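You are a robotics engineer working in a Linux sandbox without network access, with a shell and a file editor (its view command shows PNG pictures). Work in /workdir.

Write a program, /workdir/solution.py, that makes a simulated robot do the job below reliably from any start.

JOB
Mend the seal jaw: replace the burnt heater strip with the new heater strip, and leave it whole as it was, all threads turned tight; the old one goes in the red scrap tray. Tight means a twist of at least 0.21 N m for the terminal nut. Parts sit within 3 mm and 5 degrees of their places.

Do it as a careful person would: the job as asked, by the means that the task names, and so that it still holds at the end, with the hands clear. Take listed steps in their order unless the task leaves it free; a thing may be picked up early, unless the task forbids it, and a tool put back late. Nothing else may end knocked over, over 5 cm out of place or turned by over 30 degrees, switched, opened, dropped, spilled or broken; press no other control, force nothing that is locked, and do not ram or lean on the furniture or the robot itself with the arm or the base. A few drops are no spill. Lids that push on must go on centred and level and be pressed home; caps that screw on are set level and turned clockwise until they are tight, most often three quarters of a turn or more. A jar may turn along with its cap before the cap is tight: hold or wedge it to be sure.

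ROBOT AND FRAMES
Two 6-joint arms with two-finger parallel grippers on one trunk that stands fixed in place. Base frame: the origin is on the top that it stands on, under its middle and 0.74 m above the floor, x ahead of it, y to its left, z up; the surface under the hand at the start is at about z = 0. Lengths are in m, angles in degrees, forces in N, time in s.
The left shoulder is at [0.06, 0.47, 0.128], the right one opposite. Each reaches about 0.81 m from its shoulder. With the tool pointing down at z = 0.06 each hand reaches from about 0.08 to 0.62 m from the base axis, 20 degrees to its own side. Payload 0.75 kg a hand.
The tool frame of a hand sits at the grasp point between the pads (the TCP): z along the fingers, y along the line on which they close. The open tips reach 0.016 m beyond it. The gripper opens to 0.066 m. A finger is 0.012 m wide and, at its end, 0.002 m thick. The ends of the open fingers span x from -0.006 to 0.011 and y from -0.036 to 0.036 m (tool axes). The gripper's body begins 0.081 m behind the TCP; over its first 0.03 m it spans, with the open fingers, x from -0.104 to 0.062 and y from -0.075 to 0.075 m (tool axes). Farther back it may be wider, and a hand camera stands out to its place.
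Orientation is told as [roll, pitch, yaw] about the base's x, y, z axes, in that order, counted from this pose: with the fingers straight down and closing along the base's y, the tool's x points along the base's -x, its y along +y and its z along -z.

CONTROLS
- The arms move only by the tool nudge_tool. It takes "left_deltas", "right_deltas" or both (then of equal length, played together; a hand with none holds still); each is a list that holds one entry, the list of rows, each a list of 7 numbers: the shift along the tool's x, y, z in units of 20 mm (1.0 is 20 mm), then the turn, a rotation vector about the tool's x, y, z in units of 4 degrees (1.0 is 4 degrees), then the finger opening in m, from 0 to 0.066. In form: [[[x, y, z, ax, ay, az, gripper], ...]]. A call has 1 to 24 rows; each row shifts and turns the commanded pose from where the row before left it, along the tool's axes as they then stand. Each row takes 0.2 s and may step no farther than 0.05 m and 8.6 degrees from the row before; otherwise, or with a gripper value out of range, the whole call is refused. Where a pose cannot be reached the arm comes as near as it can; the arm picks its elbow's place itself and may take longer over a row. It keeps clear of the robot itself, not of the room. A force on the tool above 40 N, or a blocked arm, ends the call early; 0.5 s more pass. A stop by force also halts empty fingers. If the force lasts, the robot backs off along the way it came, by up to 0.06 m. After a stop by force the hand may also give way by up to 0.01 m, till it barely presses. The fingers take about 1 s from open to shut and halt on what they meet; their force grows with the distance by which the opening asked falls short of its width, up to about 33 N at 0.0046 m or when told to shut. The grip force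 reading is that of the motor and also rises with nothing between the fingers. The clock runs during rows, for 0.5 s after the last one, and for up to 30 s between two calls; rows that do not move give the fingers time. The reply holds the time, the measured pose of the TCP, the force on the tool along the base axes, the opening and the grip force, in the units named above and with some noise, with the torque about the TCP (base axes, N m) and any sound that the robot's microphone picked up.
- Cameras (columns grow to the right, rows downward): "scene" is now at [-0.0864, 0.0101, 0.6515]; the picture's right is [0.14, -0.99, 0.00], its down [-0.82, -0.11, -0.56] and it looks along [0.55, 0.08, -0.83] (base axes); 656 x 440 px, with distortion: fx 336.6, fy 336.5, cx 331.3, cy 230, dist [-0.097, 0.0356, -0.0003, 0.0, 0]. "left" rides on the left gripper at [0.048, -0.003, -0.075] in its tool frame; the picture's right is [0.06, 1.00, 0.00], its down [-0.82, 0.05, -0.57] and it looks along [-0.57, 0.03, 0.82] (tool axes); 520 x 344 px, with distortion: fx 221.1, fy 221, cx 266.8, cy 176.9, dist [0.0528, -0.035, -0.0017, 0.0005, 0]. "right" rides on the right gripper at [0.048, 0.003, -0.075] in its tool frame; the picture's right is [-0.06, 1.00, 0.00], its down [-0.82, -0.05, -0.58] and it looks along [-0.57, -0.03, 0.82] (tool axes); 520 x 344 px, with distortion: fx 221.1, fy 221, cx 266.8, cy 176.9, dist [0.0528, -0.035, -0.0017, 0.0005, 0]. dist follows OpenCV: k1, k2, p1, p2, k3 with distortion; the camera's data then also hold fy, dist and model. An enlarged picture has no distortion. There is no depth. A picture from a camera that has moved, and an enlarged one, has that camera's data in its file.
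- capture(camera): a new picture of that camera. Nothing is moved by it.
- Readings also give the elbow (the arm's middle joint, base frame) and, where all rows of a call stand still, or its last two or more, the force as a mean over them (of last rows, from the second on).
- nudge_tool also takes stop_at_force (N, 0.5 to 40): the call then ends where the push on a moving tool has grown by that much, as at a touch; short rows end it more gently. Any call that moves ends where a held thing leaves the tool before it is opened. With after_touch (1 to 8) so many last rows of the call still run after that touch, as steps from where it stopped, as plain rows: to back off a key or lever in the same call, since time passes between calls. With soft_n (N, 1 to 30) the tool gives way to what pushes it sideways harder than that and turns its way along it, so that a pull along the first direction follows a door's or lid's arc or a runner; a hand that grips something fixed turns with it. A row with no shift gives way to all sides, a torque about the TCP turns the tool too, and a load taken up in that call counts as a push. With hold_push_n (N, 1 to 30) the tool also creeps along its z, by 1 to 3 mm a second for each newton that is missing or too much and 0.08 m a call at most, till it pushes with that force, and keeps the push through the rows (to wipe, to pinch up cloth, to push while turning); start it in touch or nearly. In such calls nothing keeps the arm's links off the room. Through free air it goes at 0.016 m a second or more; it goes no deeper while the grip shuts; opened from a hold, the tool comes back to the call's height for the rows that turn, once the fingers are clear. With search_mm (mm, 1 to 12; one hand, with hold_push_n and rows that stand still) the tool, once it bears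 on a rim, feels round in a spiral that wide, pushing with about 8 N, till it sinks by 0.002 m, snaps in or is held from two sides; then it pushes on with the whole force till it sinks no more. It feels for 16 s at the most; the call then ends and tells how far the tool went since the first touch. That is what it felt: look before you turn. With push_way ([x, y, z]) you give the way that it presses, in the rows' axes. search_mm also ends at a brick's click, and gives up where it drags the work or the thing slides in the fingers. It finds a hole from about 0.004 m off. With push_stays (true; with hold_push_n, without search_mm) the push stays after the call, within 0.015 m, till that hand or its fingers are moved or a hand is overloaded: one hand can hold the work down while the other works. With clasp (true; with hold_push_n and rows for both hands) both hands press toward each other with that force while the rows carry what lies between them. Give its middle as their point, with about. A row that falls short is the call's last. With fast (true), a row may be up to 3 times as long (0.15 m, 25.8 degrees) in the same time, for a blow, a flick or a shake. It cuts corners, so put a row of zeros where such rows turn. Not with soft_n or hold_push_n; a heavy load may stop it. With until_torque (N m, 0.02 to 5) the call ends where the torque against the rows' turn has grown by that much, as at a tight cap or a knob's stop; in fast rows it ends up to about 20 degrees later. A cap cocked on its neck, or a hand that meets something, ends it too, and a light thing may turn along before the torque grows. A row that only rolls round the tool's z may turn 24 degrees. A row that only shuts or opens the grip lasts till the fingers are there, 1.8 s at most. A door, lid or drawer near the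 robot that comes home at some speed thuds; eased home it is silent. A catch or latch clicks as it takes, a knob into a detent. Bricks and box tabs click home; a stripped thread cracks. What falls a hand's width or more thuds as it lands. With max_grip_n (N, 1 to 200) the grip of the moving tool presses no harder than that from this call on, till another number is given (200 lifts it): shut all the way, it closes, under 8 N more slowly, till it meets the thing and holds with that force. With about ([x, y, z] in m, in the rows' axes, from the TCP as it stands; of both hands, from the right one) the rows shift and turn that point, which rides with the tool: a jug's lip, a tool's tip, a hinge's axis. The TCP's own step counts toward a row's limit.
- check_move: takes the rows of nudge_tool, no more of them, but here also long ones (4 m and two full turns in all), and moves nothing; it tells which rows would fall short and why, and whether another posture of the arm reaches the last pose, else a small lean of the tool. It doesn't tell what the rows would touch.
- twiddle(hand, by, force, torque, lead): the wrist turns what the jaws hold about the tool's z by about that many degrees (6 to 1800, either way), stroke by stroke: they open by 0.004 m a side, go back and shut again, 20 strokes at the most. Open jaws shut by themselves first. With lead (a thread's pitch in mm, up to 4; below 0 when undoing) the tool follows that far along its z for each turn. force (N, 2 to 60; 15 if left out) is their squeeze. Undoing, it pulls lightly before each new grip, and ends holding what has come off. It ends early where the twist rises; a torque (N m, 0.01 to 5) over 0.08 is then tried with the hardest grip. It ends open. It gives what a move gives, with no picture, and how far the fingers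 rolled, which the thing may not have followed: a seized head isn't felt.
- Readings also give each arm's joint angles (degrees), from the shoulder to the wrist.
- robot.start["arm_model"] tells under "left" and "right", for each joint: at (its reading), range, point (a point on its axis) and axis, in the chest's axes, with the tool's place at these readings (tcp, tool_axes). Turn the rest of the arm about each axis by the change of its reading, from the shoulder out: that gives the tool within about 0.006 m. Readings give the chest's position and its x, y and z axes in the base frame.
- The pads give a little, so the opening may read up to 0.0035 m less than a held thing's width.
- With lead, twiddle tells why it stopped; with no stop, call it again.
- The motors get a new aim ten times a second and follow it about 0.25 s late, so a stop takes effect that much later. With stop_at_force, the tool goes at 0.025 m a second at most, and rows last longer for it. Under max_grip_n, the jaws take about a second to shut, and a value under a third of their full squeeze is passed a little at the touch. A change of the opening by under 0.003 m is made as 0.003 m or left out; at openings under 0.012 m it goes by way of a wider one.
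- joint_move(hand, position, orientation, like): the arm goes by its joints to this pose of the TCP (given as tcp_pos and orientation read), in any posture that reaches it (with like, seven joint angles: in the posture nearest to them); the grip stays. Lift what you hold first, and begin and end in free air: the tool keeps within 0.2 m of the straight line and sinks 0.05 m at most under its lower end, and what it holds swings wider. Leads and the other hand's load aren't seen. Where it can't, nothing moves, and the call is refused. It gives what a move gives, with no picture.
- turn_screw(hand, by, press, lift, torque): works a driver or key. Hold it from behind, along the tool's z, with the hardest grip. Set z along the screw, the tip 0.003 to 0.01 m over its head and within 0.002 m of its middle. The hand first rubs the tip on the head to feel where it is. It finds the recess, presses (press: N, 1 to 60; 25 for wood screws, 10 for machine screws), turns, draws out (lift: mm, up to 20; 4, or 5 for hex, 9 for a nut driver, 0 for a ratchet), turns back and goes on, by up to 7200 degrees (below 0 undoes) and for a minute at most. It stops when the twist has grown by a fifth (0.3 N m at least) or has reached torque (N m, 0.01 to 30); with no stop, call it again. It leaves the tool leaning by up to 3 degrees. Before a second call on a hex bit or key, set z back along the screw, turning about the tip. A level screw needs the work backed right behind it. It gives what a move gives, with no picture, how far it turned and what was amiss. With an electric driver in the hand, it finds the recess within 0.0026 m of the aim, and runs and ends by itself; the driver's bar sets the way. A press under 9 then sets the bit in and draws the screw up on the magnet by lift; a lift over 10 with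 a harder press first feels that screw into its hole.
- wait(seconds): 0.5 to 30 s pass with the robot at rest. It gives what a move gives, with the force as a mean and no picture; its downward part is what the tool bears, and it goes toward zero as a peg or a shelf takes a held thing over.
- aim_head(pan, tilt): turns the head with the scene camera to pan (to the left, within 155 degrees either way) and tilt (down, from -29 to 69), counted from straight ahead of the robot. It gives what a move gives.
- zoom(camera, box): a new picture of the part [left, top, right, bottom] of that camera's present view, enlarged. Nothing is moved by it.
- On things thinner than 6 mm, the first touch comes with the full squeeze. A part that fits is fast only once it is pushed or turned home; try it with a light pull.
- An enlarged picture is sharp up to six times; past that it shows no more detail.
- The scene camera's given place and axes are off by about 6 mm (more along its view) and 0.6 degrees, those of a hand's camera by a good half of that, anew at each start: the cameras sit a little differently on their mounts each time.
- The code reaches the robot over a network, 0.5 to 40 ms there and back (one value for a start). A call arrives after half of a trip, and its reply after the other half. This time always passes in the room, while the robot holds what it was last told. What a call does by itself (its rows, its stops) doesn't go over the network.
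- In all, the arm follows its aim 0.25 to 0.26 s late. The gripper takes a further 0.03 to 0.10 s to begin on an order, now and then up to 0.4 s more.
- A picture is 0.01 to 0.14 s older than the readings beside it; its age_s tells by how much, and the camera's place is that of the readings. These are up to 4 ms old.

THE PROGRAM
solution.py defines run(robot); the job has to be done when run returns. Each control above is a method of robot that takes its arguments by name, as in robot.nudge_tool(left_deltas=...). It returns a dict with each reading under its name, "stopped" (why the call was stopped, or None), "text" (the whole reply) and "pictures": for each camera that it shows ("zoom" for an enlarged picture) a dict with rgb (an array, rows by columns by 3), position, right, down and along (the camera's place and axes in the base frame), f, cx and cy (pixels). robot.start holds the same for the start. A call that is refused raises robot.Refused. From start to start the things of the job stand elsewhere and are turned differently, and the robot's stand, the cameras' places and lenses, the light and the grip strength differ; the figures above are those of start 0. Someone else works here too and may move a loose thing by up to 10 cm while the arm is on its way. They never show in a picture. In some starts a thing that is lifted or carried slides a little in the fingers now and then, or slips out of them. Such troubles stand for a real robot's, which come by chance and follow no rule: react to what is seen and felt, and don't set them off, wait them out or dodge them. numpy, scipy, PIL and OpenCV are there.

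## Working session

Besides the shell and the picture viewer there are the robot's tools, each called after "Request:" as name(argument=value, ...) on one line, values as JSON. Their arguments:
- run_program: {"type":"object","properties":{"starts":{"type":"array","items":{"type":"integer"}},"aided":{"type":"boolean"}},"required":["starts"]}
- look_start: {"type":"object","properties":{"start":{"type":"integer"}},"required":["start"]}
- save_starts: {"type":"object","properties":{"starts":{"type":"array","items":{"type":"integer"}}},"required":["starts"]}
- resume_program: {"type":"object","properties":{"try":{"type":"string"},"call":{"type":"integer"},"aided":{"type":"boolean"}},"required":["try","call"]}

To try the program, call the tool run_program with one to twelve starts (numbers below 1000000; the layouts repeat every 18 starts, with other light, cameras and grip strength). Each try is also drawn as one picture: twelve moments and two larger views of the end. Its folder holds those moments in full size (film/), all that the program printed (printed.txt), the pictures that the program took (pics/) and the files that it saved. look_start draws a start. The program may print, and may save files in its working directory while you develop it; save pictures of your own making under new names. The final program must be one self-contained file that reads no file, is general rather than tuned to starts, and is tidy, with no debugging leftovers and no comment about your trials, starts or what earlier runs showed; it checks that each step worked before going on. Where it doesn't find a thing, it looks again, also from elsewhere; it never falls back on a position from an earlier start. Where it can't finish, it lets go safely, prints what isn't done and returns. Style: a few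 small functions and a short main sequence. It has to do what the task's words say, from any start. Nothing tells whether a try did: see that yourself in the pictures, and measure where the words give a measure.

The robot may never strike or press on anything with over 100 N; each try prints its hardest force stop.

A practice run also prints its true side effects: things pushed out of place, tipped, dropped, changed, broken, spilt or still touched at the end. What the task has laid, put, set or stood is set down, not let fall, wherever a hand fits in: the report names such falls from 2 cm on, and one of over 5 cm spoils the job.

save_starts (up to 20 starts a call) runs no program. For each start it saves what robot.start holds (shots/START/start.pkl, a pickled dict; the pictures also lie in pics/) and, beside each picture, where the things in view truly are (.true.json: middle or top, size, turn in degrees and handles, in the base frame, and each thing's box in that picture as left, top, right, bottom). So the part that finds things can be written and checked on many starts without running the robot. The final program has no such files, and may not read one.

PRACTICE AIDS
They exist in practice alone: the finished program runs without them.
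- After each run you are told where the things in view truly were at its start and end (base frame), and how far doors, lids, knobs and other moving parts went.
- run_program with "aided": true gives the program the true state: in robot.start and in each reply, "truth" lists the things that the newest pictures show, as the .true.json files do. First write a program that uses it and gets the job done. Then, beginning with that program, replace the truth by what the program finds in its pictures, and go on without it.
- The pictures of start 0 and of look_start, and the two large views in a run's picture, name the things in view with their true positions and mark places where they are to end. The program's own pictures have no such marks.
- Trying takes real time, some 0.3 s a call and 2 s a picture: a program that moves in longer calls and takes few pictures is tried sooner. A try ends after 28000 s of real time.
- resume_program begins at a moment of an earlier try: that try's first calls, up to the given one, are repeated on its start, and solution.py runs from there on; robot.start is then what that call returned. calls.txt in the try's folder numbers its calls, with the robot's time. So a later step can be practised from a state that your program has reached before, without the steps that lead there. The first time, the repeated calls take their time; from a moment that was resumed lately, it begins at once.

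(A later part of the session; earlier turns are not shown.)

```bash
cd /workdir; cat dev/vision.py dev/geo.py; cat dev/devlog.py | head -150
```

```text
# ---------------------------------------------------------------- fitting shapes to pictures

def tones(rgb):
    """Brightness and two hues, on a logarithmic scale so that steps do not depend on the light."""
    mix = np.array([[0.35, 0.55, 0.1], [1.3, -1.3, 0], [0.5, 0.5, -1]], np.float32)
    return np.log(np.asarray(rgb, np.float32) + 14) @ mix.T


GAMMA, BLOOM, PLAY = 2.2, 0.1, 0.45
SEEN, CLEAR, SURE = 0.58, 0.74, 0.8
TONES = tones(list(PAINTS.values()))


class View:
    """A picture with its lens."""

    def __init__(self, picture):
        self.rgb = np.asarray(picture["rgb"], np.float32)
        self.f = np.array([picture["f"], picture.get("fy", picture["f"])])
        self.centre = np.array([picture["cx"], picture["cy"]])
        self.dist = np.array(picture.get("dist", np.zeros(5)), float)
        self.told = pose(np.array(picture["position"]) * 1000)
        axes = np.array([picture["right"], picture["down"], picture["along"]]).T
        self.told[:3, :3] = Rotation.from_matrix(axes).as_matrix()
        self.tones = tones(self.rgb)

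    def pixels(self, points):
        """Where points given in the camera's axes appear."""
        x, y = (points[..., :2] / np.maximum(points[..., 2:], 1)).T
        k1, k2, p1, p2, k3 = self.dist
        r = np.minimum(x * x + y * y, 2.0)
        scale = 1 + r * (k1 + r * (k2 + r * k3))
        bent = [x * scale + 2 * p1 * x * y + p2 * (r + 2 * x * x),
                y * scale + 2 * p2 * x * y + p1 * (r + 2 * y * y)]
        return np.array(bent).T * self.f + self.centre

    def rays(self, pixels):
        lens = np.array([[self.f[0], 0, self.centre[0]], [0, self.f[1], self.centre[1]], [0, 0, 1]])
        flat = cv2.undistortPoints(np.array(pixels, float).reshape(-1, 1, 2), lens, self.dist)[:, 0]
        return np.c_[flat, np.ones(len(flat))]

    def shows(self, points, margin=4):
        at = self.pixels(points)
        inside = (at > margin).all(-1) & (at < np.array(self.rgb.shape[1::-1]) - 1 - margin).all(-1)
        return inside & (points[..., 2] > 20) & (norm(points[..., :2], axis=-1) < 1.1 * points[..., 2])


def sample(image, at):
    at = np.ascontiguousarray(at, np.float32)
    return cv2.remap(image, at, None, cv2.INTER_LINEAR, borderMode=cv2.BORDER_REPLICATE)


def cast(rays, things):
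    """Depth and paint of what each ray from the camera meets first; things are (shape, pose)."""
    depth, paint = np.full(len(rays), 1e4), np.full(len(rays), PAINT["table"])
    for shape, T in things:
        back = inv(T)
        local = (rays @ back[:3, :3].T).astype(np.float32)
        for solid in shape:
            normals = solid.planes[:, :3].astype(np.float32)
            rate = normals @ local.T + np.float32(1e-9)
            t = -(normals @ back[:3, 3] + solid.planes[:, 3]).astype(np.float32)[:, None] / rate
            enter, leave = np.where(rate < 0, t, -1e9).max(0), np.where(rate > 0, t, 1e9).min(0)
            hit = (enter < leave) & (enter > 0) & (enter < depth)
            depth[hit], paint[hit] = enter[hit], solid.paint
    return depth, paint


def outline(view, sought, others):
    """The visible colour edges of the sought things: points, directions across them, steps of tone, weights.

    A fourth number of each step tells how far any other step will do, as with shiny or shaded things.
    """
    points = points_of(sought)
    ways = np.vstack([s.ways @ T[:3, :3].T for shape, T in sought for s in shape])
    keep = view.shows(points)
    points, ways = points[keep], ways[keep]
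    along = view.pixels(points + ways / 2) - view.pixels(points - ways / 2)
    aside = unit(np.cross(points, ways)) * points[:, 2:] / view.f[0]
    across = unit(along[:, ::-1] * [1, -1])
    across *= np.sign(((view.pixels(points + aside) - view.pixels(points)) * across).sum(1))[:, None]
    rays = np.vstack([points + aside * k for k in (0.15, -0.15, 2, -2)])
    depth, paint = (v.reshape(4, -1) for v in cast(unit(rays), sought + others))
    keep = (paint[0] != paint[1]) & (paint[0] == paint[2]) & (paint[1] == paint[3])
    keep &= (abs(depth[:2].min(0) - norm(points, axis=1)) < 1.5) & (paint != PAINT["unknown"]).all(0)
    step = TONES[paint[0]] - TONES[paint[1]]
    shiny, pale = ((paint[:2] == PAINT[name]).any(0) & (paint[:2] != PAINT["hole"]).all(0) for name in ("brass", "ceramic"))
    step[shiny, 0] *= 0.4
    keep &= norm(step, axis=1) > 0.3
    weight = np.minimum(norm(along, axis=1), 6) / 4
    return points[keep], across[keep], np.c_[step, 0.6 * (shiny | pale)][keep], weight[keep]


def slopes(view, points, pivot):
    """How the points move in the picture with a shift (mm) and a turn (degrees) of the pivot."""
    local, here = carry(inv(pivot), points), view.pixels(points)
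    moves = [pivot @ pose(d[:3], d[3:]) for d in np.eye(6) * 0.01]
    return here, np.stack([view.pixels(carry(M, local)) - here for M in moves], -1) / 0.01


def agreement(seen, step):
    """0 to 1: how well the steps of tone in a picture agree with the expected ones."""
    rise = np.maximum((seen * unit(step[..., :3])).sum(-1), step[..., 3] * (norm(seen, axis=-1) - 0.05))
    return np.tanh(np.maximum(rise, 0) / (0.45 * np.minimum(norm(step[..., :3], axis=-1), 1)))


def search(view, sought, others, pivot, doubt):
    """Coarse search for the motion of the pivot that lays the outline on the picture."""
    rng = np.random.default_rng(0)
    points, across, step, weight = outline(view, sought, others)
    if len(points) < 12:
        return np.zeros(6)
    pick = rng.choice(len(points), 200, p=weight / weight.sum())
    here, slope = slopes(view, points[pick], pivot)
    root = np.linalg.cholesky(doubt)
    slope, tries = slope @ root, rng.normal(size=(3000, 6))
    reach = np.sqrt((slope ** 2).sum((1, 2)).mean())
    for k in range(7):
        blur = max(reach * 0.25 * 0.62 ** k, 1.2)
        at = here + (tries @ slope.reshape(-1, 6).T).reshape(len(tries), -1, 2)
        image, aside = cv2.GaussianBlur(view.tones, (0, 0), blur * 0.6), across[pick] * blur * 1.2
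        score = agreement(sample(image, at + aside) - sample(image, at - aside), step[pick]).mean(1)
        score -= 0.004 * (tries ** 2).sum(1)
        best = tries[np.argsort(-score)[:60]]
        noise = rng.multivariate_normal(np.zeros(6), np.cov(best.T) * 0.5, 1200)
        tries = np.vstack([best, best[rng.integers(0, 60, 1200) * rng.integers(0, 2, 1200)] + noise])
    return root @ best[0]


def edge_offsets(view, here, across, step, reach):
    """How far across each outline point the picture's own edge lies, and how clear it is."""
    t = np.arange(-reach - 1, reach + 1.01, 0.5)
    along = across[:, ::-1] * [1, -1]
    at = here[:, None] + across[:, None] * t[:, None]
    rgb = sum(sample(view.rgb, at + along[:, None] * k) for k in (-1.5, -0.5, 0.5, 1.5)) / 4
    t = t[2:-2]
    clear = agreement(tones(rgb[:, 4:]) - tones(rgb[:, :-4]), step[:, None])
    light = (rgb / 255) ** GAMMA
    slope = norm(light[:, 4:] - light[:, :-4], axis=-1)
    peak = np.zeros_like(clear, bool)
    peak[:, 1:-1] = (slope[:, 1:-1] >= slope[:, 2:]) & (slope[:, 1:-1] > slope[:, :-2])
    score = peak * clear * slope ** 0.3 * np.exp(-0.5 * (t / reach) ** 2)
    k, n = np.clip(score.argmax(1), 1, len(t) - 2), np.arange(len(here))
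    a, b, c = slope[n, k - 1], slope[n, k], slope[n, k + 1]
    between = 0.25 * np.clip((a - c) / np.minimum(a - 2 * b + c, -1e-9), -1, 1)
    return t[k] + between - BLOOM * np.tanh(3 * step[:, 0]), (peak * clear)[n, k]


def fit(views, sought, others, pivot, doubt, coarse=True):
    """Moves the sought things as one until their outline lies on the pictures of one camera pose.

    All poses are in the camera's axes; doubt is the covariance of the pivot's shift and turn.
    Returns that shift and turn, the share of the outline that was found, and the doubt that is left.
    """
    x = search(views[0], sought, others, pivot, doubt) if coarse else np.zeros(6)
    for reach in (6, 4, 3, 2.5):
        moved, rows = pivot @ pose(x[:3], x[3:]), [np.zeros((0, 9))]
        now = [(shape, moved @ inv(pivot) @ T) for shape, T in sought]
        for view in views:
            points, across, step, weight = outline(view, now, others)
            if len(points):
                here, slope = slopes(view, points, moved)
                grain = max(1, PLAY * view.f[0] / np.median(points[:, 2]))
                off, clear = edge_offsets(view, here, across, step, reach * grain)
                rows.append(np.c_[np.einsum("ni,nij->nj", across, slope) / grain, off / grain, clear, weight])
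        rows = np.vstack(rows)
        if len(rows) < 12:
            return np.zeros(6), 0.0, doubt
        A, (off, clear, weight), dx = rows[:, :6], rows[:, 6:].T, np.zeros(6)
        for _ in range(6):
            w = 0.5 * weight * clear / (1 + ((off - A @ dx) / (reach / 3.5)) ** 2) ** 2
            left = inv(A.T * w @ A + inv(doubt))
            dx = left @ (A.T @ (w * off) - inv(doubt) @ x)
        step = pose(x[:3], x[3:]) @ pose(dx[:3], dx[3:])
        x = np.r_[step[:3, 3], turn_of(step)]
    found, telling = (abs(off - A @ dx) < 1.5) & (clear > 0.3), A[:, :2] ** 2 + 0.005 * (A[:, :2] ** 2).mean()
    each_way = min(np.average(found, weights=weight * w) for w in telling.T)
    return x, min(np.average(found, weights=weight), 1.5 * each_way), left


def ground(half_x, half_y, z, step):
    """A level grid of points round the origin."""
    x, y = np.meshgrid(*[np.arange(-(h // step), h // step + 1) * step for h in (half_x, half_y)], indexing="ij")
    return np.dstack([x, y, x * 0 + z])


def top_view(view, points, others):
    """The picture's tones at a grid of points; not a number out of view and where the other things appear."""
    flat, image = points.reshape(-1, 3), view.tones.copy()
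    for corners in [view.pixels(carry(T, solid.points)) for shape, T in others for solid in shape]:
        cv2.fillConvexPoly(image, cv2.convexHull(corners.astype(np.int32)), (np.nan,) * 3)
    image = sample(image, view.pixels(flat).reshape(*points.shape[:2], 2))
    image[~view.shows(flat).reshape(points.shape[:2])] = np.nan
    return image


def ridges(image, blur):
    """Steps of tone down the rows and along the columns, with strong ones counting no more than clear ones."""
    known, smooth = (cv2.GaussianBlur(v.astype(np.float32), (0, 0), blur) for v in (np.isfinite(image), np.nan_to_num(image)))
    steps = np.array(np.gradient(smooth / np.maximum(known, 0.01), axis=(0, 1))) * (known > 0.9)
    return steps / np.sqrt(0.05 ** 2 + (steps ** 2).sum((0, 3), keepdims=True))


def scan(view, sought, others, middle, reach, yaws):
    """Level poses round the middle pose at which the picture looks most like the sought things, best first."""
    size = abs(points_of(sought)).max(0) * (1, 1, 0.7) + (10, 10, 0)
    wide, blur = reach + norm(size[:2]), 0.8 + norm(size[:2]) / 200
    top, found = top_view(view, carry(middle, ground(wide, wide, size[2], 2)), others), []
    for yaw in yaws:
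        turned, patch = middle @ pose(turn=(0, 0, yaw)), ground(*size, 2)
        paints = cast(unit(carry(turned, patch).reshape(-1, 3)), [(shape, turned @ T) for shape, T in sought])[1]
        model = ridges(TONES[paints].reshape(patch.shape), blur)
        spin = cv2.getRotationMatrix2D((len(top) // 2,) * 2, -yaw, 1)
        image = ridges(cv2.warpAffine(top, spin, top.shape[:2], borderValue=(np.nan,) * 3), blur)
        score = sum(cv2.matchTemplate(a, b, cv2.TM_CCORR) for a, b in zip(image, model)) / (model ** 2).sum()
        for _ in range(4 if len(yaws) > 1 else 8):
            k = np.array(np.unravel_index(score.argmax(), score.shape))
            found.append((score.max(), turned @ pose((*(2 * k + 1 - score.shape), 0))))
            cv2.circle(score, (int(k[1]), int(k[0])), 12, 0, -1)
    found = [T for _, T in sorted(found, key=lambda pair: -pair[0])]
    return [T for k, T in enumerate(found) if all(norm(T[:3, 3] - U[:3, 3]) > 20 for U in found[:k])]
from contextlib import suppress
from itertools import product

import cv2
import numpy as np
from scipy.spatial import ConvexHull
from scipy.spatial.transform import Rotation

inv, norm = np.linalg.inv, np.linalg.norm

# ---------------------------------------------------------------- poses (4 x 4, in mm)


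def pose(at=(0, 0, 0), turn=(0, 0, 0)):
    """The pose with this origin and this rotation vector (degrees)."""
    T = np.eye(4)
    T[:3, :3] = Rotation.from_rotvec(np.array(turn, float), degrees=True).as_matrix()
    T[:3, 3] = at
    return T


def turn_of(T):
    return Rotation.from_matrix(T[:3, :3]).as_rotvec(degrees=True)


def yaw_of(T):
    return np.degrees(np.arctan2(-T[0, 1], T[1, 1]))


def carry(T, points):
    return np.asarray(points) @ T[:3, :3].T + T[:3, 3]


def unit(v):
    return v / (np.linalg.norm(v, axis=-1, keepdims=True) + 1e-12)


def gap(A, B):
    """Shift and turn, in base axes, that take pose A to pose B."""
    return np.r_[B[:3, 3] - A[:3, 3], turn_of(B @ inv(A))]


def shifted(T, by):
    """Pose T shifted in base axes and, with six numbers, turned about its own origin."""
    return pose(T[:3, 3] + by[:3], by[3:] if len(by) > 3 else (0, 0, 0)) @ pose(-T[:3, 3]) @ T


def raised(T, by):
    return pose((0, 0, by)) @ T


def flat(T):
    return pose(T[:3, 3], (0, 0, yaw_of(T)))


def spread(*sigmas):
    return np.diag(np.array(sigmas, float) ** 2)


import pickle, time, os
LOG=[]; COST={}; PRINT=False
def DEBUG(arm,tag,views,seen,pivot,x,share,left):
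    M=pivot@pose(x[:3],x[3:])@inv(pivot)
    names='+'.join(NAMES.get(id(s),'?') for s,T in seen[0])[:24]
    k=SPY.calls
    note(f'  [{k}] t={SPY.time} {names} share {share:.2f} x',x,'sd',np.sqrt(np.diag(left)))
    LOG.append(dict(tag=tag,call=k,side=arm and arm.side,views=[dict(v.__dict__,rgb=v.rgb.astype(np.uint8),tones=None) for v in views],
        seen=[[(NAMES.get(id(s),'?'),T) for s,T in g] for g in seen],M=M,pivot=pivot,x=x,share=share,left=left,
        q=arm and arm.q,mount=arm and arm.mount,tool=arm and arm.tool,opening=arm and arm.opening))
    sheet([overlay(v,[(s,M@T) for s,T in seen[0]],seen[1],1,f'{k} {names} {share:.2f}') for v in views],f'fit{k:04d}_{len(LOG)%10}.jpg',len(views))
def note(*a):
    with open('notes.txt','a') as f: print(*a,file=f)
def DEBUG_STOP(arm):
    note('!!',SPY.calls,said(arm.reply))
    if arm.load and 'left the tool' in arm.reply['text']:
        was=arm.tool@arm.held; arm.picture(); SPY.wait(seconds=1); arm.picture(); SPY.capture(camera='scene')
        note('SLIP',arm.load.name,'from',arm.load.place[:3,3],'at',was[:3,3],'now',truth(arm.load.name.split()[-1]))
MOVES=[]
def DEBUG_MOVE(arm,q0,before,q,cmd,free): MOVES.append(dict(call=SPY.calls,side=arm.side,q0=q0,before=before,goal=q,cmd=cmd,got=arm.q,free=free,load=arm.load and arm.load.name))
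def dump(**kw):
    pickle.dump(dict(log=LOG,moves=MOVES,**kw),open('log.pkl','wb'))
    print('cost',{k:(v[0],round(v[1]),round(v[2])) for k,v in COST.items()},'real',round(time.time()-SPY.t0))
def truth(*names):
    return [(t['name'],t['centre'],t['yaw'],t['tilt']) for t in SPY.truth or [] if any(n in t['name'] for n in names) and 'centre' in t]
def said(r): return [l for l in r['text'].split('\n') if not l.startswith(('left_','right_','chest','head'))]
NAMES={id(v):k for k,v in globals().items() if k.isupper() and isinstance(v,list) and v and isinstance(v[0],Solid)}
class Spy:
    def setup(self,robot):
        self.robot=robot; self.start=robot.start; self.Refused=robot.Refused; self.calls=0; self.time=robot.start.get('time',0); self.truth=robot.start.get('truth'); self.t0=time.time()
        return self
    def __getattr__(self,name):
        f=getattr(self.__dict__['robot'],name)
        def g(**kw):
            t=time.time(); r=f(**kw); self.calls+=1
            c=COST.setdefault(name,[0,0,0]); c[0]+=1; c[1]+=time.time()-t; c[2]+=r.get('time',self.time)-self.time
            self.time=r.get('time',self.time); self.truth=r.get('truth') or self.truth
            return r
        return g
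SPY=Spy()
def checkpoint(bench,label):
    """Saves the program's state so that a later run can go on from this call."""
    st=dict(calls=SPY.calls,label=label,arms=[{k:v for k,v in a.__dict__.items() if k not in('robot','lens','reply','load')} for a in bench.arms], loads=[a.load and a.load.name for a in bench.arms],
            lens=[a.lens.__dict__ for a in bench.arms],
            things={n:{k:v for k,v in t.__dict__.items() if k in('place','seated','undone','fast','taken','lost')} for n,t in ((t.name,t) for t in bench.things)},clutter=bench.clutter,head=bench.head)
    pickle.dump(st,open(f'state{SPY.calls}.pkl','wb')); note('==',SPY.calls,f't={SPY.time}',label,truth(label.split()[-1])); print('==',SPY.calls,f't={SPY.time}',label) if PRINT else 0
def restore(path):
    st=pickle.load(open(path,'rb')); SPY.calls=st['calls']; arms=[]
    for d,l in zip(st['arms'],st['lens']):
        a=Arm.__new__(Arm); a.__dict__.update(d); a.robot=SPY; a.reply=SPY.start; a.lens=View.__new__(View); a.lens.__dict__.update(l); arms.append(a)
    bench=Bench.__new__(Bench); A=globals()['Arm']; it=iter(arms); globals()['Arm']=lambda r,s: next(it); bench.__init__(SPY); globals()['Arm']=A
    bench.T=T={t.name:t for t in bench.things}; bench.clutter=st['clutter']; bench.head=st.get('head',pose())
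    for n,d in st['things'].items(): T[n].__dict__.update(d)
    for a,n in zip(arms,st.get('loads',[None,None])): a.load=n and T[n]
    return bench
def DEBUG_END(): dump()
def restore_mid(path,call,robot):
    """State from an earlier checkpoint, with the arms as the resumed call left them."""
    bench=restore(path); SPY.calls=call
    for a in bench.arms: a.note(robot.start); a.regain(); a.grip=max(a.opening,0)
    return bench
def show(*keep):
    print("".join(l[:170].rstrip('\n')+'\n' for l in open("notes.txt") if not l.startswith("  [") or any(k in l for k in keep))); dump()
```

```bash
cd /workdir; ls runs | tail -8; cd runs/054_start198; awk '/== .* put_on right nut/{f=1} f' notes.txt | grep -v "^  \[" | cut -c1-170 | head -130
```

```text
053_start144
053_start162
054_start144
054_start162
054_start180
054_start198
054_start216
054_start234
== 511 t=743.4 put_on right nut [('terminal nut', [0.246, 0.132, 0.008], -107.0, 0), ('terminal nut', [0.15, -0.05, 0.073], 11.0, 0)]
   choice left nut left [-14.11  -3.45   1.47] [np.float64(115.1), np.float64(24.6)]
fetch left nut left [ -0.  -0. -90.]
shut left nut 28.9 [-0.69  0.   17.8 ] [ 0.19 -0.29  0.2 ]
lift [-0.42  0.37  0.24  0.03  0.26 -0.06] 28.9
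held [ 0.14  0.05 17.54] [  0.02  -0.02 -90.  ]
   feel [ 0.13  0.19 -2.18  0.09 -0.01  0.14]
pull [ 0.05  1.02  3.06  0.71  0.09 -0.01]
back [ 0.08  1.19  2.92  0.1  -0.11  0.04]
stroke 1831 28.1 [-0.72  2.35 17.38] 0.11
stroke 1667 29.3 [-0.66  1.76 17.45] 0.1
stroke 1502 28.1 [-0.58  1.35 17.4 ] 0.05
stroke 1337 28.9 [-0.86  2.12 17.38] 0.05
stroke 1173 28.1 [-0.57  2.46 17.31] 0.06
stroke 1008 28.9 [-0.78  2.18 17.35] 0.01
stroke 844 28.1 [-0.48  2.46 17.43] 0.05
stroke 679 29.3 [-0.83  1.32 17.31] -0.06
stroke 515 28.1 [-0.73  1.92 17.17] 0.05
stroke 351 29.3 [-0.65  1.65 17.2 ] 0.06
stroke 186 28.1 [-0.62  2.56 17.26] 0.0
stroke 22 29.3 [-0.66  1.95 16.81] 0.06
!! 559 ['time: 859.5', "left joints allow a turn about the tool's z of: [180.0, -160.0]", 'stopped in row 7 (left hand): the torque grew by the amount asked; the commande
stroke -120 28.5 [-0.88  1.15 16.82] -0.01
twist 0.03 0.33 143.01572340514772 28.9
twist 0.03 0.38 138.9918138307575 28.9
twist 0.03 0.17 133.19215466467648 28.5
twist 0.03 0.12 129.25589418925034 28.1
twist 0.03 0.22 125.9234685812878 27.7
twist 0.03 0.3 122.06404943868984 27.7
twist 0.03 0.35 118.69928631077828 27.7
twist 0.03 0.23 113.76496134188015 26.9
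twist 0.03 0.19 109.21343935818359 26.1
twist 0.03 0.02 103.98947876721564 25.0
twist 0.03 -0.03 100.86844204932905 24.2
twist 0.03 0.03 96.79548552740384 23.400000000000002
twist 0.03 0.1 93.24369606546118 23.0
!! 579 ['time: 886.3', "left joints allow a turn about the tool's z of: [260.0, -80.0]", 'stopped in row 3 (left hand): the held thing left the tool; the commanded pose i
SLIP left nut from [148.22 152.72  65.67] at [126.83 149.39  65.32] now [('terminal nut', [0.15, 0.15, 0.073], -29.0, 0), ('terminal nut', [0.15, -0.05, 0.073], 11.0, 0)]
TROUBLE 584 the left nut is not in the fingers
spot left nut 0 None
spot left nut 0 None
spot left nut 0 None
found on jaw [-0.06  0.57 -0.81  0.64 -0.06  0.09]
   choice left nut left [-13.66  -2.72   1.19] [np.float64(24.0), np.float64(24.0)]
fetch left nut left [ -0.  -0. -90.]
stroke 44 28.9 [ 0.54 -1.15 17.95] 0.02
stroke 209 28.5 [ 0.77 -0.44 17.99] -0.01
stroke 373 28.1 [ 0.78 -0.44 18.03] -0.02
stroke 538 28.9 [ 0.67 -0.85 18.3 ] -0.01
stroke 702 27.7 [ 0.79 -1.13 18.32] -0.04
stroke 867 28.9 [ 1.12 -0.32 18.26] -0.03
stroke 1031 28.1 [ 0.92 -0.44 18.53] -0.01
stroke 1195 28.9 [ 0.94 -0.42 18.75] -0.05
stroke 1360 28.5 [ 0.83 -0.83 18.82] -0.06
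stroke 1524 28.1 [ 0.86 -0.41 18.84] -0.01
stroke 1689 28.9 [ 0.66 -0.74 19.21] 0.01
stroke 1853 27.7 [ 0.89 -0.31 19.13] 0.06
stroke 2018 28.9 [ 0.79 -0.4  18.97] -0.02
pull [ 0.24  0.84  3.34  0.68  0.11 -0.11]
back [0.39 0.95 3.18 0.13 0.05 0.05]
stroke 2182 28.1 [ 0.82 -0.99 21.93] 0.05
pull free [ 0.39 -1.04 12.13 -0.2  -0.11  0.04]
lift [ 0.1   0.71 -1.44  0.3   0.11  0.09] 28.1
held [ 0.51  0.08 21.89] [ -0.02   0.02 -90.  ]
   feel [-0.26  0.3  -0.83 -0.1   0.   -0.07]
pull [0.05 0.96 3.12 0.69 0.2  0.29]
back [0.1  1.15 2.96 0.2  0.09 0.15]
stroke 1830 29.3 [-0.49  2.14 23.81] 0.03
stroke 1666 28.1 [-0.32  1.87 23.45] 0.07
stroke 1502 29.3 [-0.26  1.17 23.52] 0.01
stroke 1337 28.1 [-0.26  1.24 23.4 ] -0.05
stroke 1173 28.9 [-0.27  1.61 23.17] 0.07
stroke 1009 28.1 [-0.26  1.86 23.38] -0.04
stroke 845 28.9 [-0.48  1.93 23.26] 0.07
stroke 681 28.1 [-0.09  1.84 23.22] 0.03
stroke 516 29.3 [-0.11  1.13 23.28] 0.01
stroke 352 28.1 [-0.1   1.73 23.22] 0.06
stroke 188 29.3 [-0.15  0.8  23.12] 0.09
stroke 24 28.1 [-0.34  1.32 23.25] 0.04
!! 693 ['time: 1154.4', "left joints allow a turn about the tool's z of: [210.0, -130.0]", 'stopped in row 6 (left hand): the torque grew by the amount asked; the command
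stroke -82 25.7 [-7.09  4.14 21.78] -0.04
twist 0.03 0.14 140.4684849837381 28.1
twist 0.03 0.18 137.48720926805947 27.7
twist 0.03 0.3 134.1211192265083 27.7
twist 0.03 0.34 130.4691138476748 27.7
twist 0.03 0.36 126.7431312683551 27.7
twist 0.03 0.46 122.9346427720672 27.7
== 707 t=1173.6 put_on left nut [('terminal nut', [0.15, 0.15, 0.073], 88.0, 0), ('terminal nut', [0.15, -0.05, 0.073], 11.0, 0)]
== 712 t=1178.4 look_over  []
== 712 t=1178.4 clear_hands  []
```

```bash
cd /workdir; for r in runs/054_start144 runs/054_start162; do grep -n -B8 -A4 "^!!" $r/notes.txt | grep -v "  \[" | cut -c1-260; echo ----; done
```

```text
239-lift [-0.57  0.4   0.28 -0.02  0.16 -0.02] 16.2
243-held [-0.88 -0.28 17.93] [ 4.02 -3.84 89.94]
244-above [ 0.53  0.7  -0.65  0.21 -0.04 -0.04]
245-   feel [-0.37  0.3  -2.21  0.1   0.15 -0.16]
246-   feel [-1.25  0.66 -1.31  0.2   0.04 -0.  ]
247:!! 428 ['time: 562.5', "right hand out of reach, approached as far as the arm can: row 1 (row 1: the arm would meet the robot's body; short by 0.005 m and 0.0 degrees)", "right joints allow a turn about the tool's z of: [190.0, -20.0]"]
248-regain refused 0
249-TROUBLE 429 the right arm was stopped on its way
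--
307-stroke 1176 29.4 [ 0.56 -0.12 20.96] 0.07
308-stroke 1012 28.5 [ 0.86 -0.83 20.54] 0.12
309-stroke 848 29.4 [ 0.85 -0.53 20.48] 0.02
310-stroke 685 28.5 [ 0.56 -0.25 20.43] 0.03
311-stroke 521 29.4 [ 0.65 -0.24 20.69] 0.01
312-stroke 357 28.5 [ 1.15 -1.24 20.68] 0.09
313-stroke 193 29.4 [ 0.65 -0.05 20.9 ] 0.09
314-stroke 29 28.6 [ 1.04 -1.86 20.01] 0.06
315:!! 539 ['time: 749.3', "right joints allow a turn about the tool's z of: [110.0, -230.0]", 'stopped in row 4 (right hand): the torque grew by the amount asked; the commanded pose is now the measured one']
316-stroke -50 28.2 [-0.43  0.46 19.8 ] 0.05
317-twist 0.04 0.31 -13.069050489227921 28.0
318-twist 0.04 0.39 -9.171764620285343 28.0
319-twist 0.04 0.42 -4.990920014062985 28.2
--
338-stroke 1174 28.2 [ 0.63  0.69 19.29] -0.01
339-stroke 1009 29.1 [ 0.32  0.8  18.92] 0.03
340-stroke 845 28.2 [ 0.52  0.91 19.28] 0.07
341-stroke 681 29.1 [ 0.49  0.5  18.94] 0.02
342-stroke 517 28.0 [ 0.51  1.13 18.96] 0.04
343-stroke 353 29.1 [ 0.38  0.79 18.94] 0.06
344-stroke 189 28.0 [ 0.59  1.3  18.99] 0.06
345-stroke 24 29.0 [ 0.58  0.99 18.85] 0.06
346:!! 601 ['time: 884.9', "left joints allow a turn about the tool's z of: [240.0, -100.0]", 'stopped in row 4 (left hand): the torque grew by the amount asked; the commanded pose is now the measured one']
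347-stroke -52 27.5 [-5.1  -0.49 18.53] -0.08
348-twist 0.03 0.29 141.4698714580425 28.5
349-twist 0.03 0.39 138.1005081144759 28.5
350-twist 0.03 0.47 134.63210771116908 28.5
----
241-above [ 0.25  0.45 -0.59  0.22  0.03  0.08]
242-   feel [-0.73  0.04 -2.36  0.02  0.01  0.05]
243-   feel [-1.11  0.42 -1.55  0.01  0.09  0.  ]
245-seated [0. 0. 0. 0. 0. 0.]
246-== 442 t=593.5 put_on right bush [('ceramic bush', [0.15, -0.051, 0.06], -90.0, 0)]
247-   choice left bush left [-9.86 -9.73  1.57] [np.float64(48.4), np.float64(25.4)]
248-fetch left bush left [ -0.  -0. -90.]
249:!! 443 ['time: 595.5', "right hand out of reach, approached as far as the arm can: row 1 (row 1: the arm would meet the robot's body; short by 0.007 m and 0.0 degrees)", "right joints allow a turn about the tool's z of: [190.0, -150.0]"]
250-regain refused 0
251-TROUBLE 444 the right arm was stopped on its way
--
290-stroke 1176 28.2 [ 0.41  0.11 21.01] 0.03
291-stroke 1012 29.2 [ 0.21 -0.6  20.99] 0.01
292-stroke 848 28.6 [ 0.59 -1.51 20.07] 0.04
293-stroke 685 29.2 [ 0.12  0.4  20.58] 0.06
294-stroke 520 28.2 [ 0.01 -0.11 20.05] 0.04
295-stroke 357 29.6 [ 0.01  0.09 20.41] 0.01
296-stroke 193 28.2 [-0.08  0.18 20.55] 0.07
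297-stroke 30 29.6 [ 0.3  -0.52 20.43] 0.06
298:!! 523 ['time: 744.4', "right joints allow a turn about the tool's z of: [110.0, -230.0]", 'stopped in row 6 (right hand): the torque grew by the amount asked; the commanded pose is now the measured one']
299-regain refused 0
300-stroke -50 24.5 [-8.93 -1.68 27.11] 0.02
301-twist 0.03 0.43 -13.291216949132048 27.900000000000002
302-== 532 t=757.8 put_on right nut [('terminal nut', [0.245, 0.129, 0.008], -133.0, 0), ('terminal nut', [0.15, -0.05, 0.073], 15.0, 0)]
--
320-stroke 1172 29.2 [ 0.37 -0.52 19.58] -0.04
321-stroke 1007 28.2 [ 0.58 -0.02 19.53] 0.0
322-stroke 843 29.2 [ 0.34 -0.74 19.5 ] 0.02
323-stroke 678 28.2 [ 0.37  0.56 19.33] -0.01
324-stroke 514 29.2 [ 0.33 -0.85 19.1 ] 0.05
325-stroke 350 28.2 [ 0.23 -0.36 19.15] 0.07
326-stroke 185 29.2 [ 0.22 -0.27 18.9 ] 0.06
327-stroke 21 27.9 [ 0.51 -0.39 18.88] 0.03
328:!! 579 ['time: 869.9', "left joints allow a turn about the tool's z of: [220.0, -130.0]", 'stopped in row 6 (left hand): the torque grew by the amount asked; the commanded pose is now the measured one']
329-stroke -82 28.6 [-2.07  0.48 18.25] 0.06
330-twist 0.03 0.24 141.79912546025358 28.9
331-twist 0.03 0.17 137.83065333228865 28.6
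332-twist 0.03 0.06 132.80591393844978 27.900000000000002
----
```

```bash
cd /workdir; ls runs/054_start198
```

```text
calls.txt
film
film.png
fit0013_1.jpg
fit0016_2.jpg
fit0017_3.jpg
fit0021_4.jpg
fit0025_5.jpg
fit0036_6.jpg
fit0036_7.jpg
fit0042_8.jpg
fit0046_9.jpg
fit0049_0.jpg
fit0088_1.jpg
fit0088_2.jpg
fit0093_3.jpg
fit0096_4.jpg
fit0099_5.jpg
fit0106_6.jpg
fit0106_7.jpg
fit0111_8.jpg
fit0115_9.jpg
fit0118_0.jpg
fit0155_1.jpg
fit0155_2.jpg
fit0160_3.jpg
fit0163_4.jpg
fit0166_5.jpg
fit0174_6.jpg
fit0174_7.jpg
fit0179_8.jpg
fit0184_9.jpg
fit0188_0.jpg
fit0195_1.jpg
fit0195_2.jpg
fit0199_3.jpg
fit0199_4.jpg
fit0203_5.jpg
fit0203_6.jpg
fit0207_7.jpg
fit0207_8.jpg
fit0211_0.jpg
fit0211_9.jpg
fit0216_1.jpg
fit0216_2.jpg
fit0222_3.jpg
fit0226_4.jpg
fit0230_5.jpg
fit0238_6.jpg
fit0238_7.jpg
fit0244_8.jpg
fit0248_9.jpg
fit0252_0.jpg
fit0261_1.jpg
fit0261_2.jpg
fit0265_3.jpg
fit0265_4.jpg
fit0269_5.jpg
fit0269_6.jpg
fit0273_7.jpg
fit0273_8.jpg
fit0277_0.jpg
fit0277_9.jpg
fit0281_1.jpg
fit0281_2.jpg
fit0286_3.jpg
fit0290_4.jpg
fit0290_5.jpg
fit0296_6.jpg
fit0300_7.jpg
fit0304_8.jpg
fit0313_0.jpg
fit0313_9.jpg
fit0316_1.jpg
fit0323_2.jpg
fit0323_3.jpg
fit0327_4.jpg
fit0327_5.jpg
fit0332_6.jpg
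fit0336_7.jpg
fit0340_8.jpg
fit0347_0.jpg
fit0347_9.jpg
fit0351_1.jpg
fit0356_2.jpg
fit0356_3.jpg
fit0360_4.jpg
fit0360_5.jpg
fit0365_6.jpg
fit0365_7.jpg
fit0369_8.jpg
fit0373_9.jpg
fit0381_0.jpg
fit0381_1.jpg
fit0384_2.jpg
fit0392_3.jpg
fit0392_4.jpg
fit0399_5.jpg
fit0399_6.jpg
fit0404_7.jpg
fit0408_8.jpg
fit0411_9.jpg
fit0417_0.jpg
fit0417_1.jpg
fit0419_2.jpg
fit0428_3.jpg
fit0432_4.jpg
fit0435_5.jpg
fit0441_6.jpg
fit0441_7.jpg
fit0443_8.jpg
fit0450_9.jpg
fit0454_0.jpg
fit0457_1.jpg
fit0464_2.jpg
fit0464_3.jpg
fit0466_4.jpg
fit0515_5.jpg
fit0518_6.jpg
fit0525_7.jpg
fit0525_8.jpg
fit0527_9.jpg
fit0589_0.jpg
fit0590_1.jpg
fit0591_2.jpg
fit0592_3.jpg
fit0593_4.jpg
fit0594_5.jpg
fit0595_6.jpg
fit0598_7.jpg
fit0599_8.jpg
fit0600_9.jpg
fit0601_0.jpg
fit0602_1.jpg
fit0603_2.jpg
fit0606_3.jpg
fit0607_4.jpg
fit0608_5.jpg
fit0609_6.jpg
fit0610_7.jpg
fit0613_0.jpg
fit0613_8.jpg
fit0613_9.jpg
fit0616_1.jpg
fit0619_2.jpg
fit0660_3.jpg
fit0660_4.jpg
fit0662_5.jpg
fit0711_6.jpg
fit0712_7.jpg
log.pkl
notes.txt
pics
printed.txt
solution.py
state10.pkl
state111.pkl
state160.pkl
state17.pkl
state179.pkl
state222.pkl
state244.pkl
state296.pkl
state332.pkl
state365.pkl
state404.pkl
state42.pkl
state428.pkl
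state450.pkl
state511.pkl
state707.pkl
state712.pkl
state93.pkl
```

```bash
cd /workdir; python3 - <<'E'
import glob,re
for f in sorted(glob.glob('runs/04[0-9]*/notes.txt')+glob.glob('runs/05*/notes.txt')):
    L=open(f).read().split('\n'); i=0; cur=[]; last=None
    for l in L:
        if l.startswith('stroke'): last=l
        if l.startswith('twist'):
            p=l.split(); cur.append((float(p[1]),float(p[2]),float(p[4])))
        elif cur and l.startswith(('==','TROUBLE')):
            m=re.findall(r"0\.07\d\], (-?\d+)",l)
            print(f.split('/')[1][:13], l.split()[4:5], ' '.join(last.split()[1:3]), '|',' '.join(f'{int(round(100*(b-a)))}' for a,b,c in cur),'| op',f'{cur[0][2]:.1f}>{cur[-1][2]:.1f}', m)
            cur=[]
E
```

```text
047_start130 ['right'] -50 28.2 | 29 38 | op 28.0>28.0 ['13']
047_start130 ['left'] -51 28.2 | 39 | op 27.7>27.7 ['35', '13']
047_start131 ['right'] -52 28.1 | 39 | op 27.8>27.8 ['19']
047_start131 ['left'] -58 28.1 | 3 13 26 40 | op 28.1>27.8 ['22', '19']
047_start132 ['right'] -42 28.1 | 23 27 33 33 29 19 7 12 34 41 | op 29.0>27.8 ['15']
047_start132 ['left'] -81 28.1 | 40 | op 28.4>28.4 ['8', '15']
047_start133 ['right'] -55 28.3 | 38 | op 27.9>27.9 ['18']
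047_start133 ['left'] -85 28.1 | 42 | op 27.9>27.9 ['37', '18']
047_start134 ['right'] -59 28.5 | 30 38 | op 27.8>27.8 ['14']
047_start134 ['left'] -66 23.9 | 29 29 39 | op 27.6>27.6 ['27', '14']
047_start135 ['right'] -47 28.1 | 39 | op 28.3>28.3 ['20']
047_start135 ['left'] -85 28.5 | 28 32 38 | op 28.3>28.3 ['35', '20']
047_start136 ['right'] -49 27.9 | 27 33 40 | op 27.9>27.9 ['10']
047_start136 ['left'] -54 27.3 | 31 38 | op 27.9>27.9 ['35', '10']
047_start137 ['right'] -46 28.1 | 23 32 38 | op 28.8>28.8 ['15']
047_start137 ['left'] -52 27.4 | 34 41 | op 27.8>27.8 ['34', '15']
047_start138 ['right'] -54 28.1 | 32 40 | op 27.7>27.7 ['12']
047_start138 ['left'] -58 27.4 | 38 | op 27.7>27.7 ['37', '12']
047_start139 ['right'] -52 28.6 | 20 41 | op 27.7>27.7 ['10']
047_start139 ['left'] -40 28.1 | 27 28 40 | op 28.6>28.6 ['36', '10']
047_start141 ['right'] -54 28.1 | 35 47 | op 27.8>27.8 ['14']
047_start141 ['left'] -44 28.1 | 26 34 39 | op 28.5>28.5 ['36', '14']
054_start144 ['right'] -50 28.2 | 27 35 38 | op 28.0>28.2 ['7']
054_start144 ['left'] -52 27.5 | 26 36 44 | op 28.5>28.5 ['34', '7']
054_start162 ['right'] -50 24.5 | 40 | op 27.9>27.9 ['15']
054_start162 ['left'] -82 28.6 | 21 14 3 20 36 33 45 | op 28.9>27.5 ['12', '15']
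054_start198 ['right'] -37 28.1 | 28 37 | op 28.1>28.1 ['11']
054_start198 ['nut'] -120 28.5 | 30 35 14 9 19 27 32 20 16 -1 -6 0 7 | op 28.9>23.0 []
054_start198 ['left'] -82 25.7 | 11 15 27 31 33 43 | op 28.1>27.7 ['88', '11']
054_start216 ['right'] -58 28.6 | -2 9 13 26 32 33 38 | op 28.1>27.9 ['-6']
054_start216 ['left'] -76 28.1 | 4 0 13 21 23 26 38 | op 28.6>27.7 ['13', '-6']
054_start234 ['right'] -97 28.6 | 6 11 20 27 33 47 | op 28.3>28.1 ['-4']
054_start234 ['left'] -86 28.1 | 25 31 40 | op 28.1>28.1 ['31', '-4']
```

```bash
cd /workdir; for s in 144 162 198 216 234; do echo "-- $s"; grep -E "choice right (bush|nut)|^fetch right (bush|nut)" runs/054_start$s/notes.txt | cut -c1-150; done; grep -n "choice" dev/*.py | head; sed -n 424,430p runs/054_start144/calls.txt | cut -c1-400
```

```text
-- 144
   choice right nut right [ 2.35 -0.16 -2.63] [np.float64(4.1), np.float64(4.1)]
fetch right nut right [ 4.71  4.71 89.91]
   choice right bush right [ 1.33  1.29 -1.85] [np.float64(1.8), np.float64(1.8)]
fetch right bush right [ 3.93  3.93 89.94]
   choice right bush right [ 0.89  0.91 -0.08] [np.float64(101.6), np.float64(2.1)]
fetch right bush right [ 3.93  3.93 89.94]
   choice right bush right [ 2.06  1.85 -3.75] [np.float64(1.2), np.float64(1.2)]
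fetch right bush right [ 3.93  3.93 89.94]
   choice right nut right [ 0.04  1.61 -4.1 ] [np.float64(98.7), np.float64(3.1)]
fetch right nut right [ 3.93  3.93 89.94]
-- 162
   choice right nut right [ 7.83 -3.83 -2.95] [np.float64(3.5), np.float64(3.5)]
fetch right nut right [ 3.93  3.93 89.94]
   choice right bush right [ 8.37 -4.33 -2.57] [np.float64(2.9), np.float64(2.9)]
fetch right bush right [ 3.93  3.93 89.94]
   choice right bush right [ 7.65 -5.08 -0.45] [np.float64(104.8), np.float64(3.4)]
fetch right bush right [ 3.93  3.93 89.94]
   choice right nut right [10.24 -2.7  -4.06] [np.float64(103.8), np.float64(1.4)]
fetch right nut right [ 3.93  3.93 89.94]
-- 198
   choice right nut right [ 3.04  0.74 -2.76] [np.float64(2.7), np.float64(2.7)]
fetch right nut right [ 3.93  3.93 89.94]
   choice right bush right [ 5.08  2.18 -2.01] [np.float64(4.7), np.float64(4.7)]
fetch right bush right [ 4.71  4.71 89.91]
   choice right bush right [ 4.01  1.53 -0.29] [np.float64(101.6), np.float64(1.9)]
fetch right bush right [ 3.93  3.93 89.94]
   choice right nut right [ 5.84  3.63 -3.92] [np.float64(108.0), np.float64(4.2)]
fetch right nut right [ 4.71  4.71 89.91]
-- 216
   choice right nut right [-2.68 -7.33 -2.64] [np.float64(1.3), np.float64(1.3)]
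fetch right nut right [ 3.93  3.93 89.94]
   choice right bush right [ -3.76 -10.59  -2.78] [np.float64(1.6), np.float64(1.6)]
fetch right bush right [ 3.93  3.93 89.94]
   choice right bush right [ -5.52 -10.9   -0.01] [np.float64(108.2), np.float64(3.3)]
fetch right bush right [ 3.93  3.93 89.94]
   choice right nut right [-2.07 -9.79 -3.66] [np.float64(105.9), np.float64(3.8)]
fetch right nut right [ 4.71  4.71 89.91]
   choice right nut right [-2.07 -9.79 -3.66] [np.float64(42.1), np.float64(3.8)]
fetch right nut right [ 4.71  4.71 89.91]
-- 234
   choice right nut right [ 7.31 -0.71 -2.98] [np.float64(4.5), np.float64(4.5)]
fetch right nut right [ 3.93  3.93 89.94]
   choice right bush right [ 8.92  0.82 -2.6 ] [np.float64(3.3), np.float64(3.3)]
fetch right bush right [ 3.93  3.93 89.94]
   choice right bush right [ 7.88 -0.26 -0.47] [np.float64(105.5), np.float64(4.0)]
fetch right bush right [ 3.93  3.93 89.94]
   choice right nut right [11.48  2.38 -4.05] [np.float64(101.5), np.float64(1.1)]
fetch right nut right [ 3.93  3.93 89.94]
   choice right nut right [11.48  2.38 -4.05] [np.float64(90.3), np.float64(1.1)]
fetch right nut right [ 3.93  3.93 89.94]
dev/e30.py:4:    if way: note('   choice',part.name,way[0].side,way[0].offset,[round(way[0].room(wrists(way[0],part,way[1],T)).min(),1) for T in places]) if len(places)>1 else 0
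dev/e6.py:9:                s=rng.choice([1,3,10]); a.goal=shifted(G,np.r_[rng.normal(size=3)*s,rng.normal(size=3)*s*.1]); a.move(a.goal)
dev/job.py:126:    """A free place on the table, near the part's seat, that these arms reach well; long parts get first choice."""
dev/vision.py:113:    pick = rng.choice(len(points), 200, p=weight / weight.sum())
424 556.6 s nudge_tool
425 558.7 s nudge_tool
426 560.8 s nudge_tool
427 561.7 s nudge_tool
428 562.5 s nudge_tool
429 563.3 s joint_move
430 567.8 s nudge_tool
```

```bash
cd /workdir; cat dev/e28.py dev/e27.py dev/inject.py; cat dev/off.py | head -50; diff <(sed -n '/^STUD/,/check that the burnt/p' runs/054_start144/solution.py) <(sed -n '/^STUD/,$p' dev/job.py)
```

```text
def run(robot):
    robot=SPY.setup(robot); bench=restore(STATE); T=bench.T
    try:
        print(persist(bench,put_on,T[PART]))
    finally: show()
def run(robot):
    robot=SPY.setup(robot); bench=restore_mid(STATE,CALL,robot); T=bench.T; part=T[PART]
    part.place,part.seated,part.taken=None,False,True
    try:
        clear_hands(bench); survey(bench)
        print(persist(bench,lambda b,p: lay_down(b,fetch(b,p,b.seat(p))),part))
    finally: show()
_send,_run=Arm.send,run
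DROP=dict(rng=None,left=None,count={})
def send(self,aims,**o):
    part=self.load
    if not part or part.seated or self.grip!=0 or o:
        if not part and o.get('max_grip_n') is None: pass
        return _send(self,aims,**o)
    if DROP.get('held') is not DROP.get('take'):
        DROP['held']=DROP['take']; rng=DROP['rng']; n=DROP['count'][part.name]=DROP['count'].get(part.name,0)
        DROP['left']=(rng.uniform(8,65) if rng.random()<0.6 else rng.uniform(65,330)) if rng.random()<CHANCE/(1+n) else 1e9
    last=self.sent
    for k,aim in enumerate(aims):
        if np.isscalar(aim): break
        DROP['left']-=norm(aim[:3,3]-last[:3,3]); last=aim
        if DROP['left']<0:
            DROP['left']=1e9; DROP['count'][part.name]+=1
            _send(self,aims[:k+1]); was=self.tool@self.held
            self.load=None; _send(self,[part.width+5,self.sent,self.sent]); self.load=part
            self.picture(); SPY.capture(camera='scene')
            note('DROP',SPY.calls,part.name,'at',was[:3,3].round(),'now',truth(part.name.split()[0 if 'strip' in part.name else -1]))
            return _send(self,[0])
    return _send(self,aims,**o)
Arm.send=send
_take=take
def take(*a):
    DROP['take']=object(); return _take(*a)
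CHANCE=0.5
def run(robot):
    DROP['rng']=np.random.default_rng(int(abs(robot.start['left_tcp_pos'][0]+robot.start['left_ft_force'][1])*1e5)); _run(robot)
import pickle,sys
for f in 'geo shapes parts vision arm job dbg'.split(): exec(open(f'/workdir/dev/{f}.py').read())
def mkview(d):
    v=View.__new__(View); v.__dict__.update(d); v.rgb=v.rgb.astype(np.float32); v.tones=tones(v.rgb); return v
def loadlog(*runs): return [e for r in runs for e in pickle.load(open(f'/workdir/runs/{r}/log.pkl','rb'))['log']]
def groups(e): return [[(globals()[n] if n!='?' else fingers(e['opening']),T) for n,T in g] for g in e['seen']]
def mkarm(k,side):
    class R: start=pickle.load(open(f'/workdir/shots/{k}/start.pkl','rb'))
    return Arm(R,side)
```

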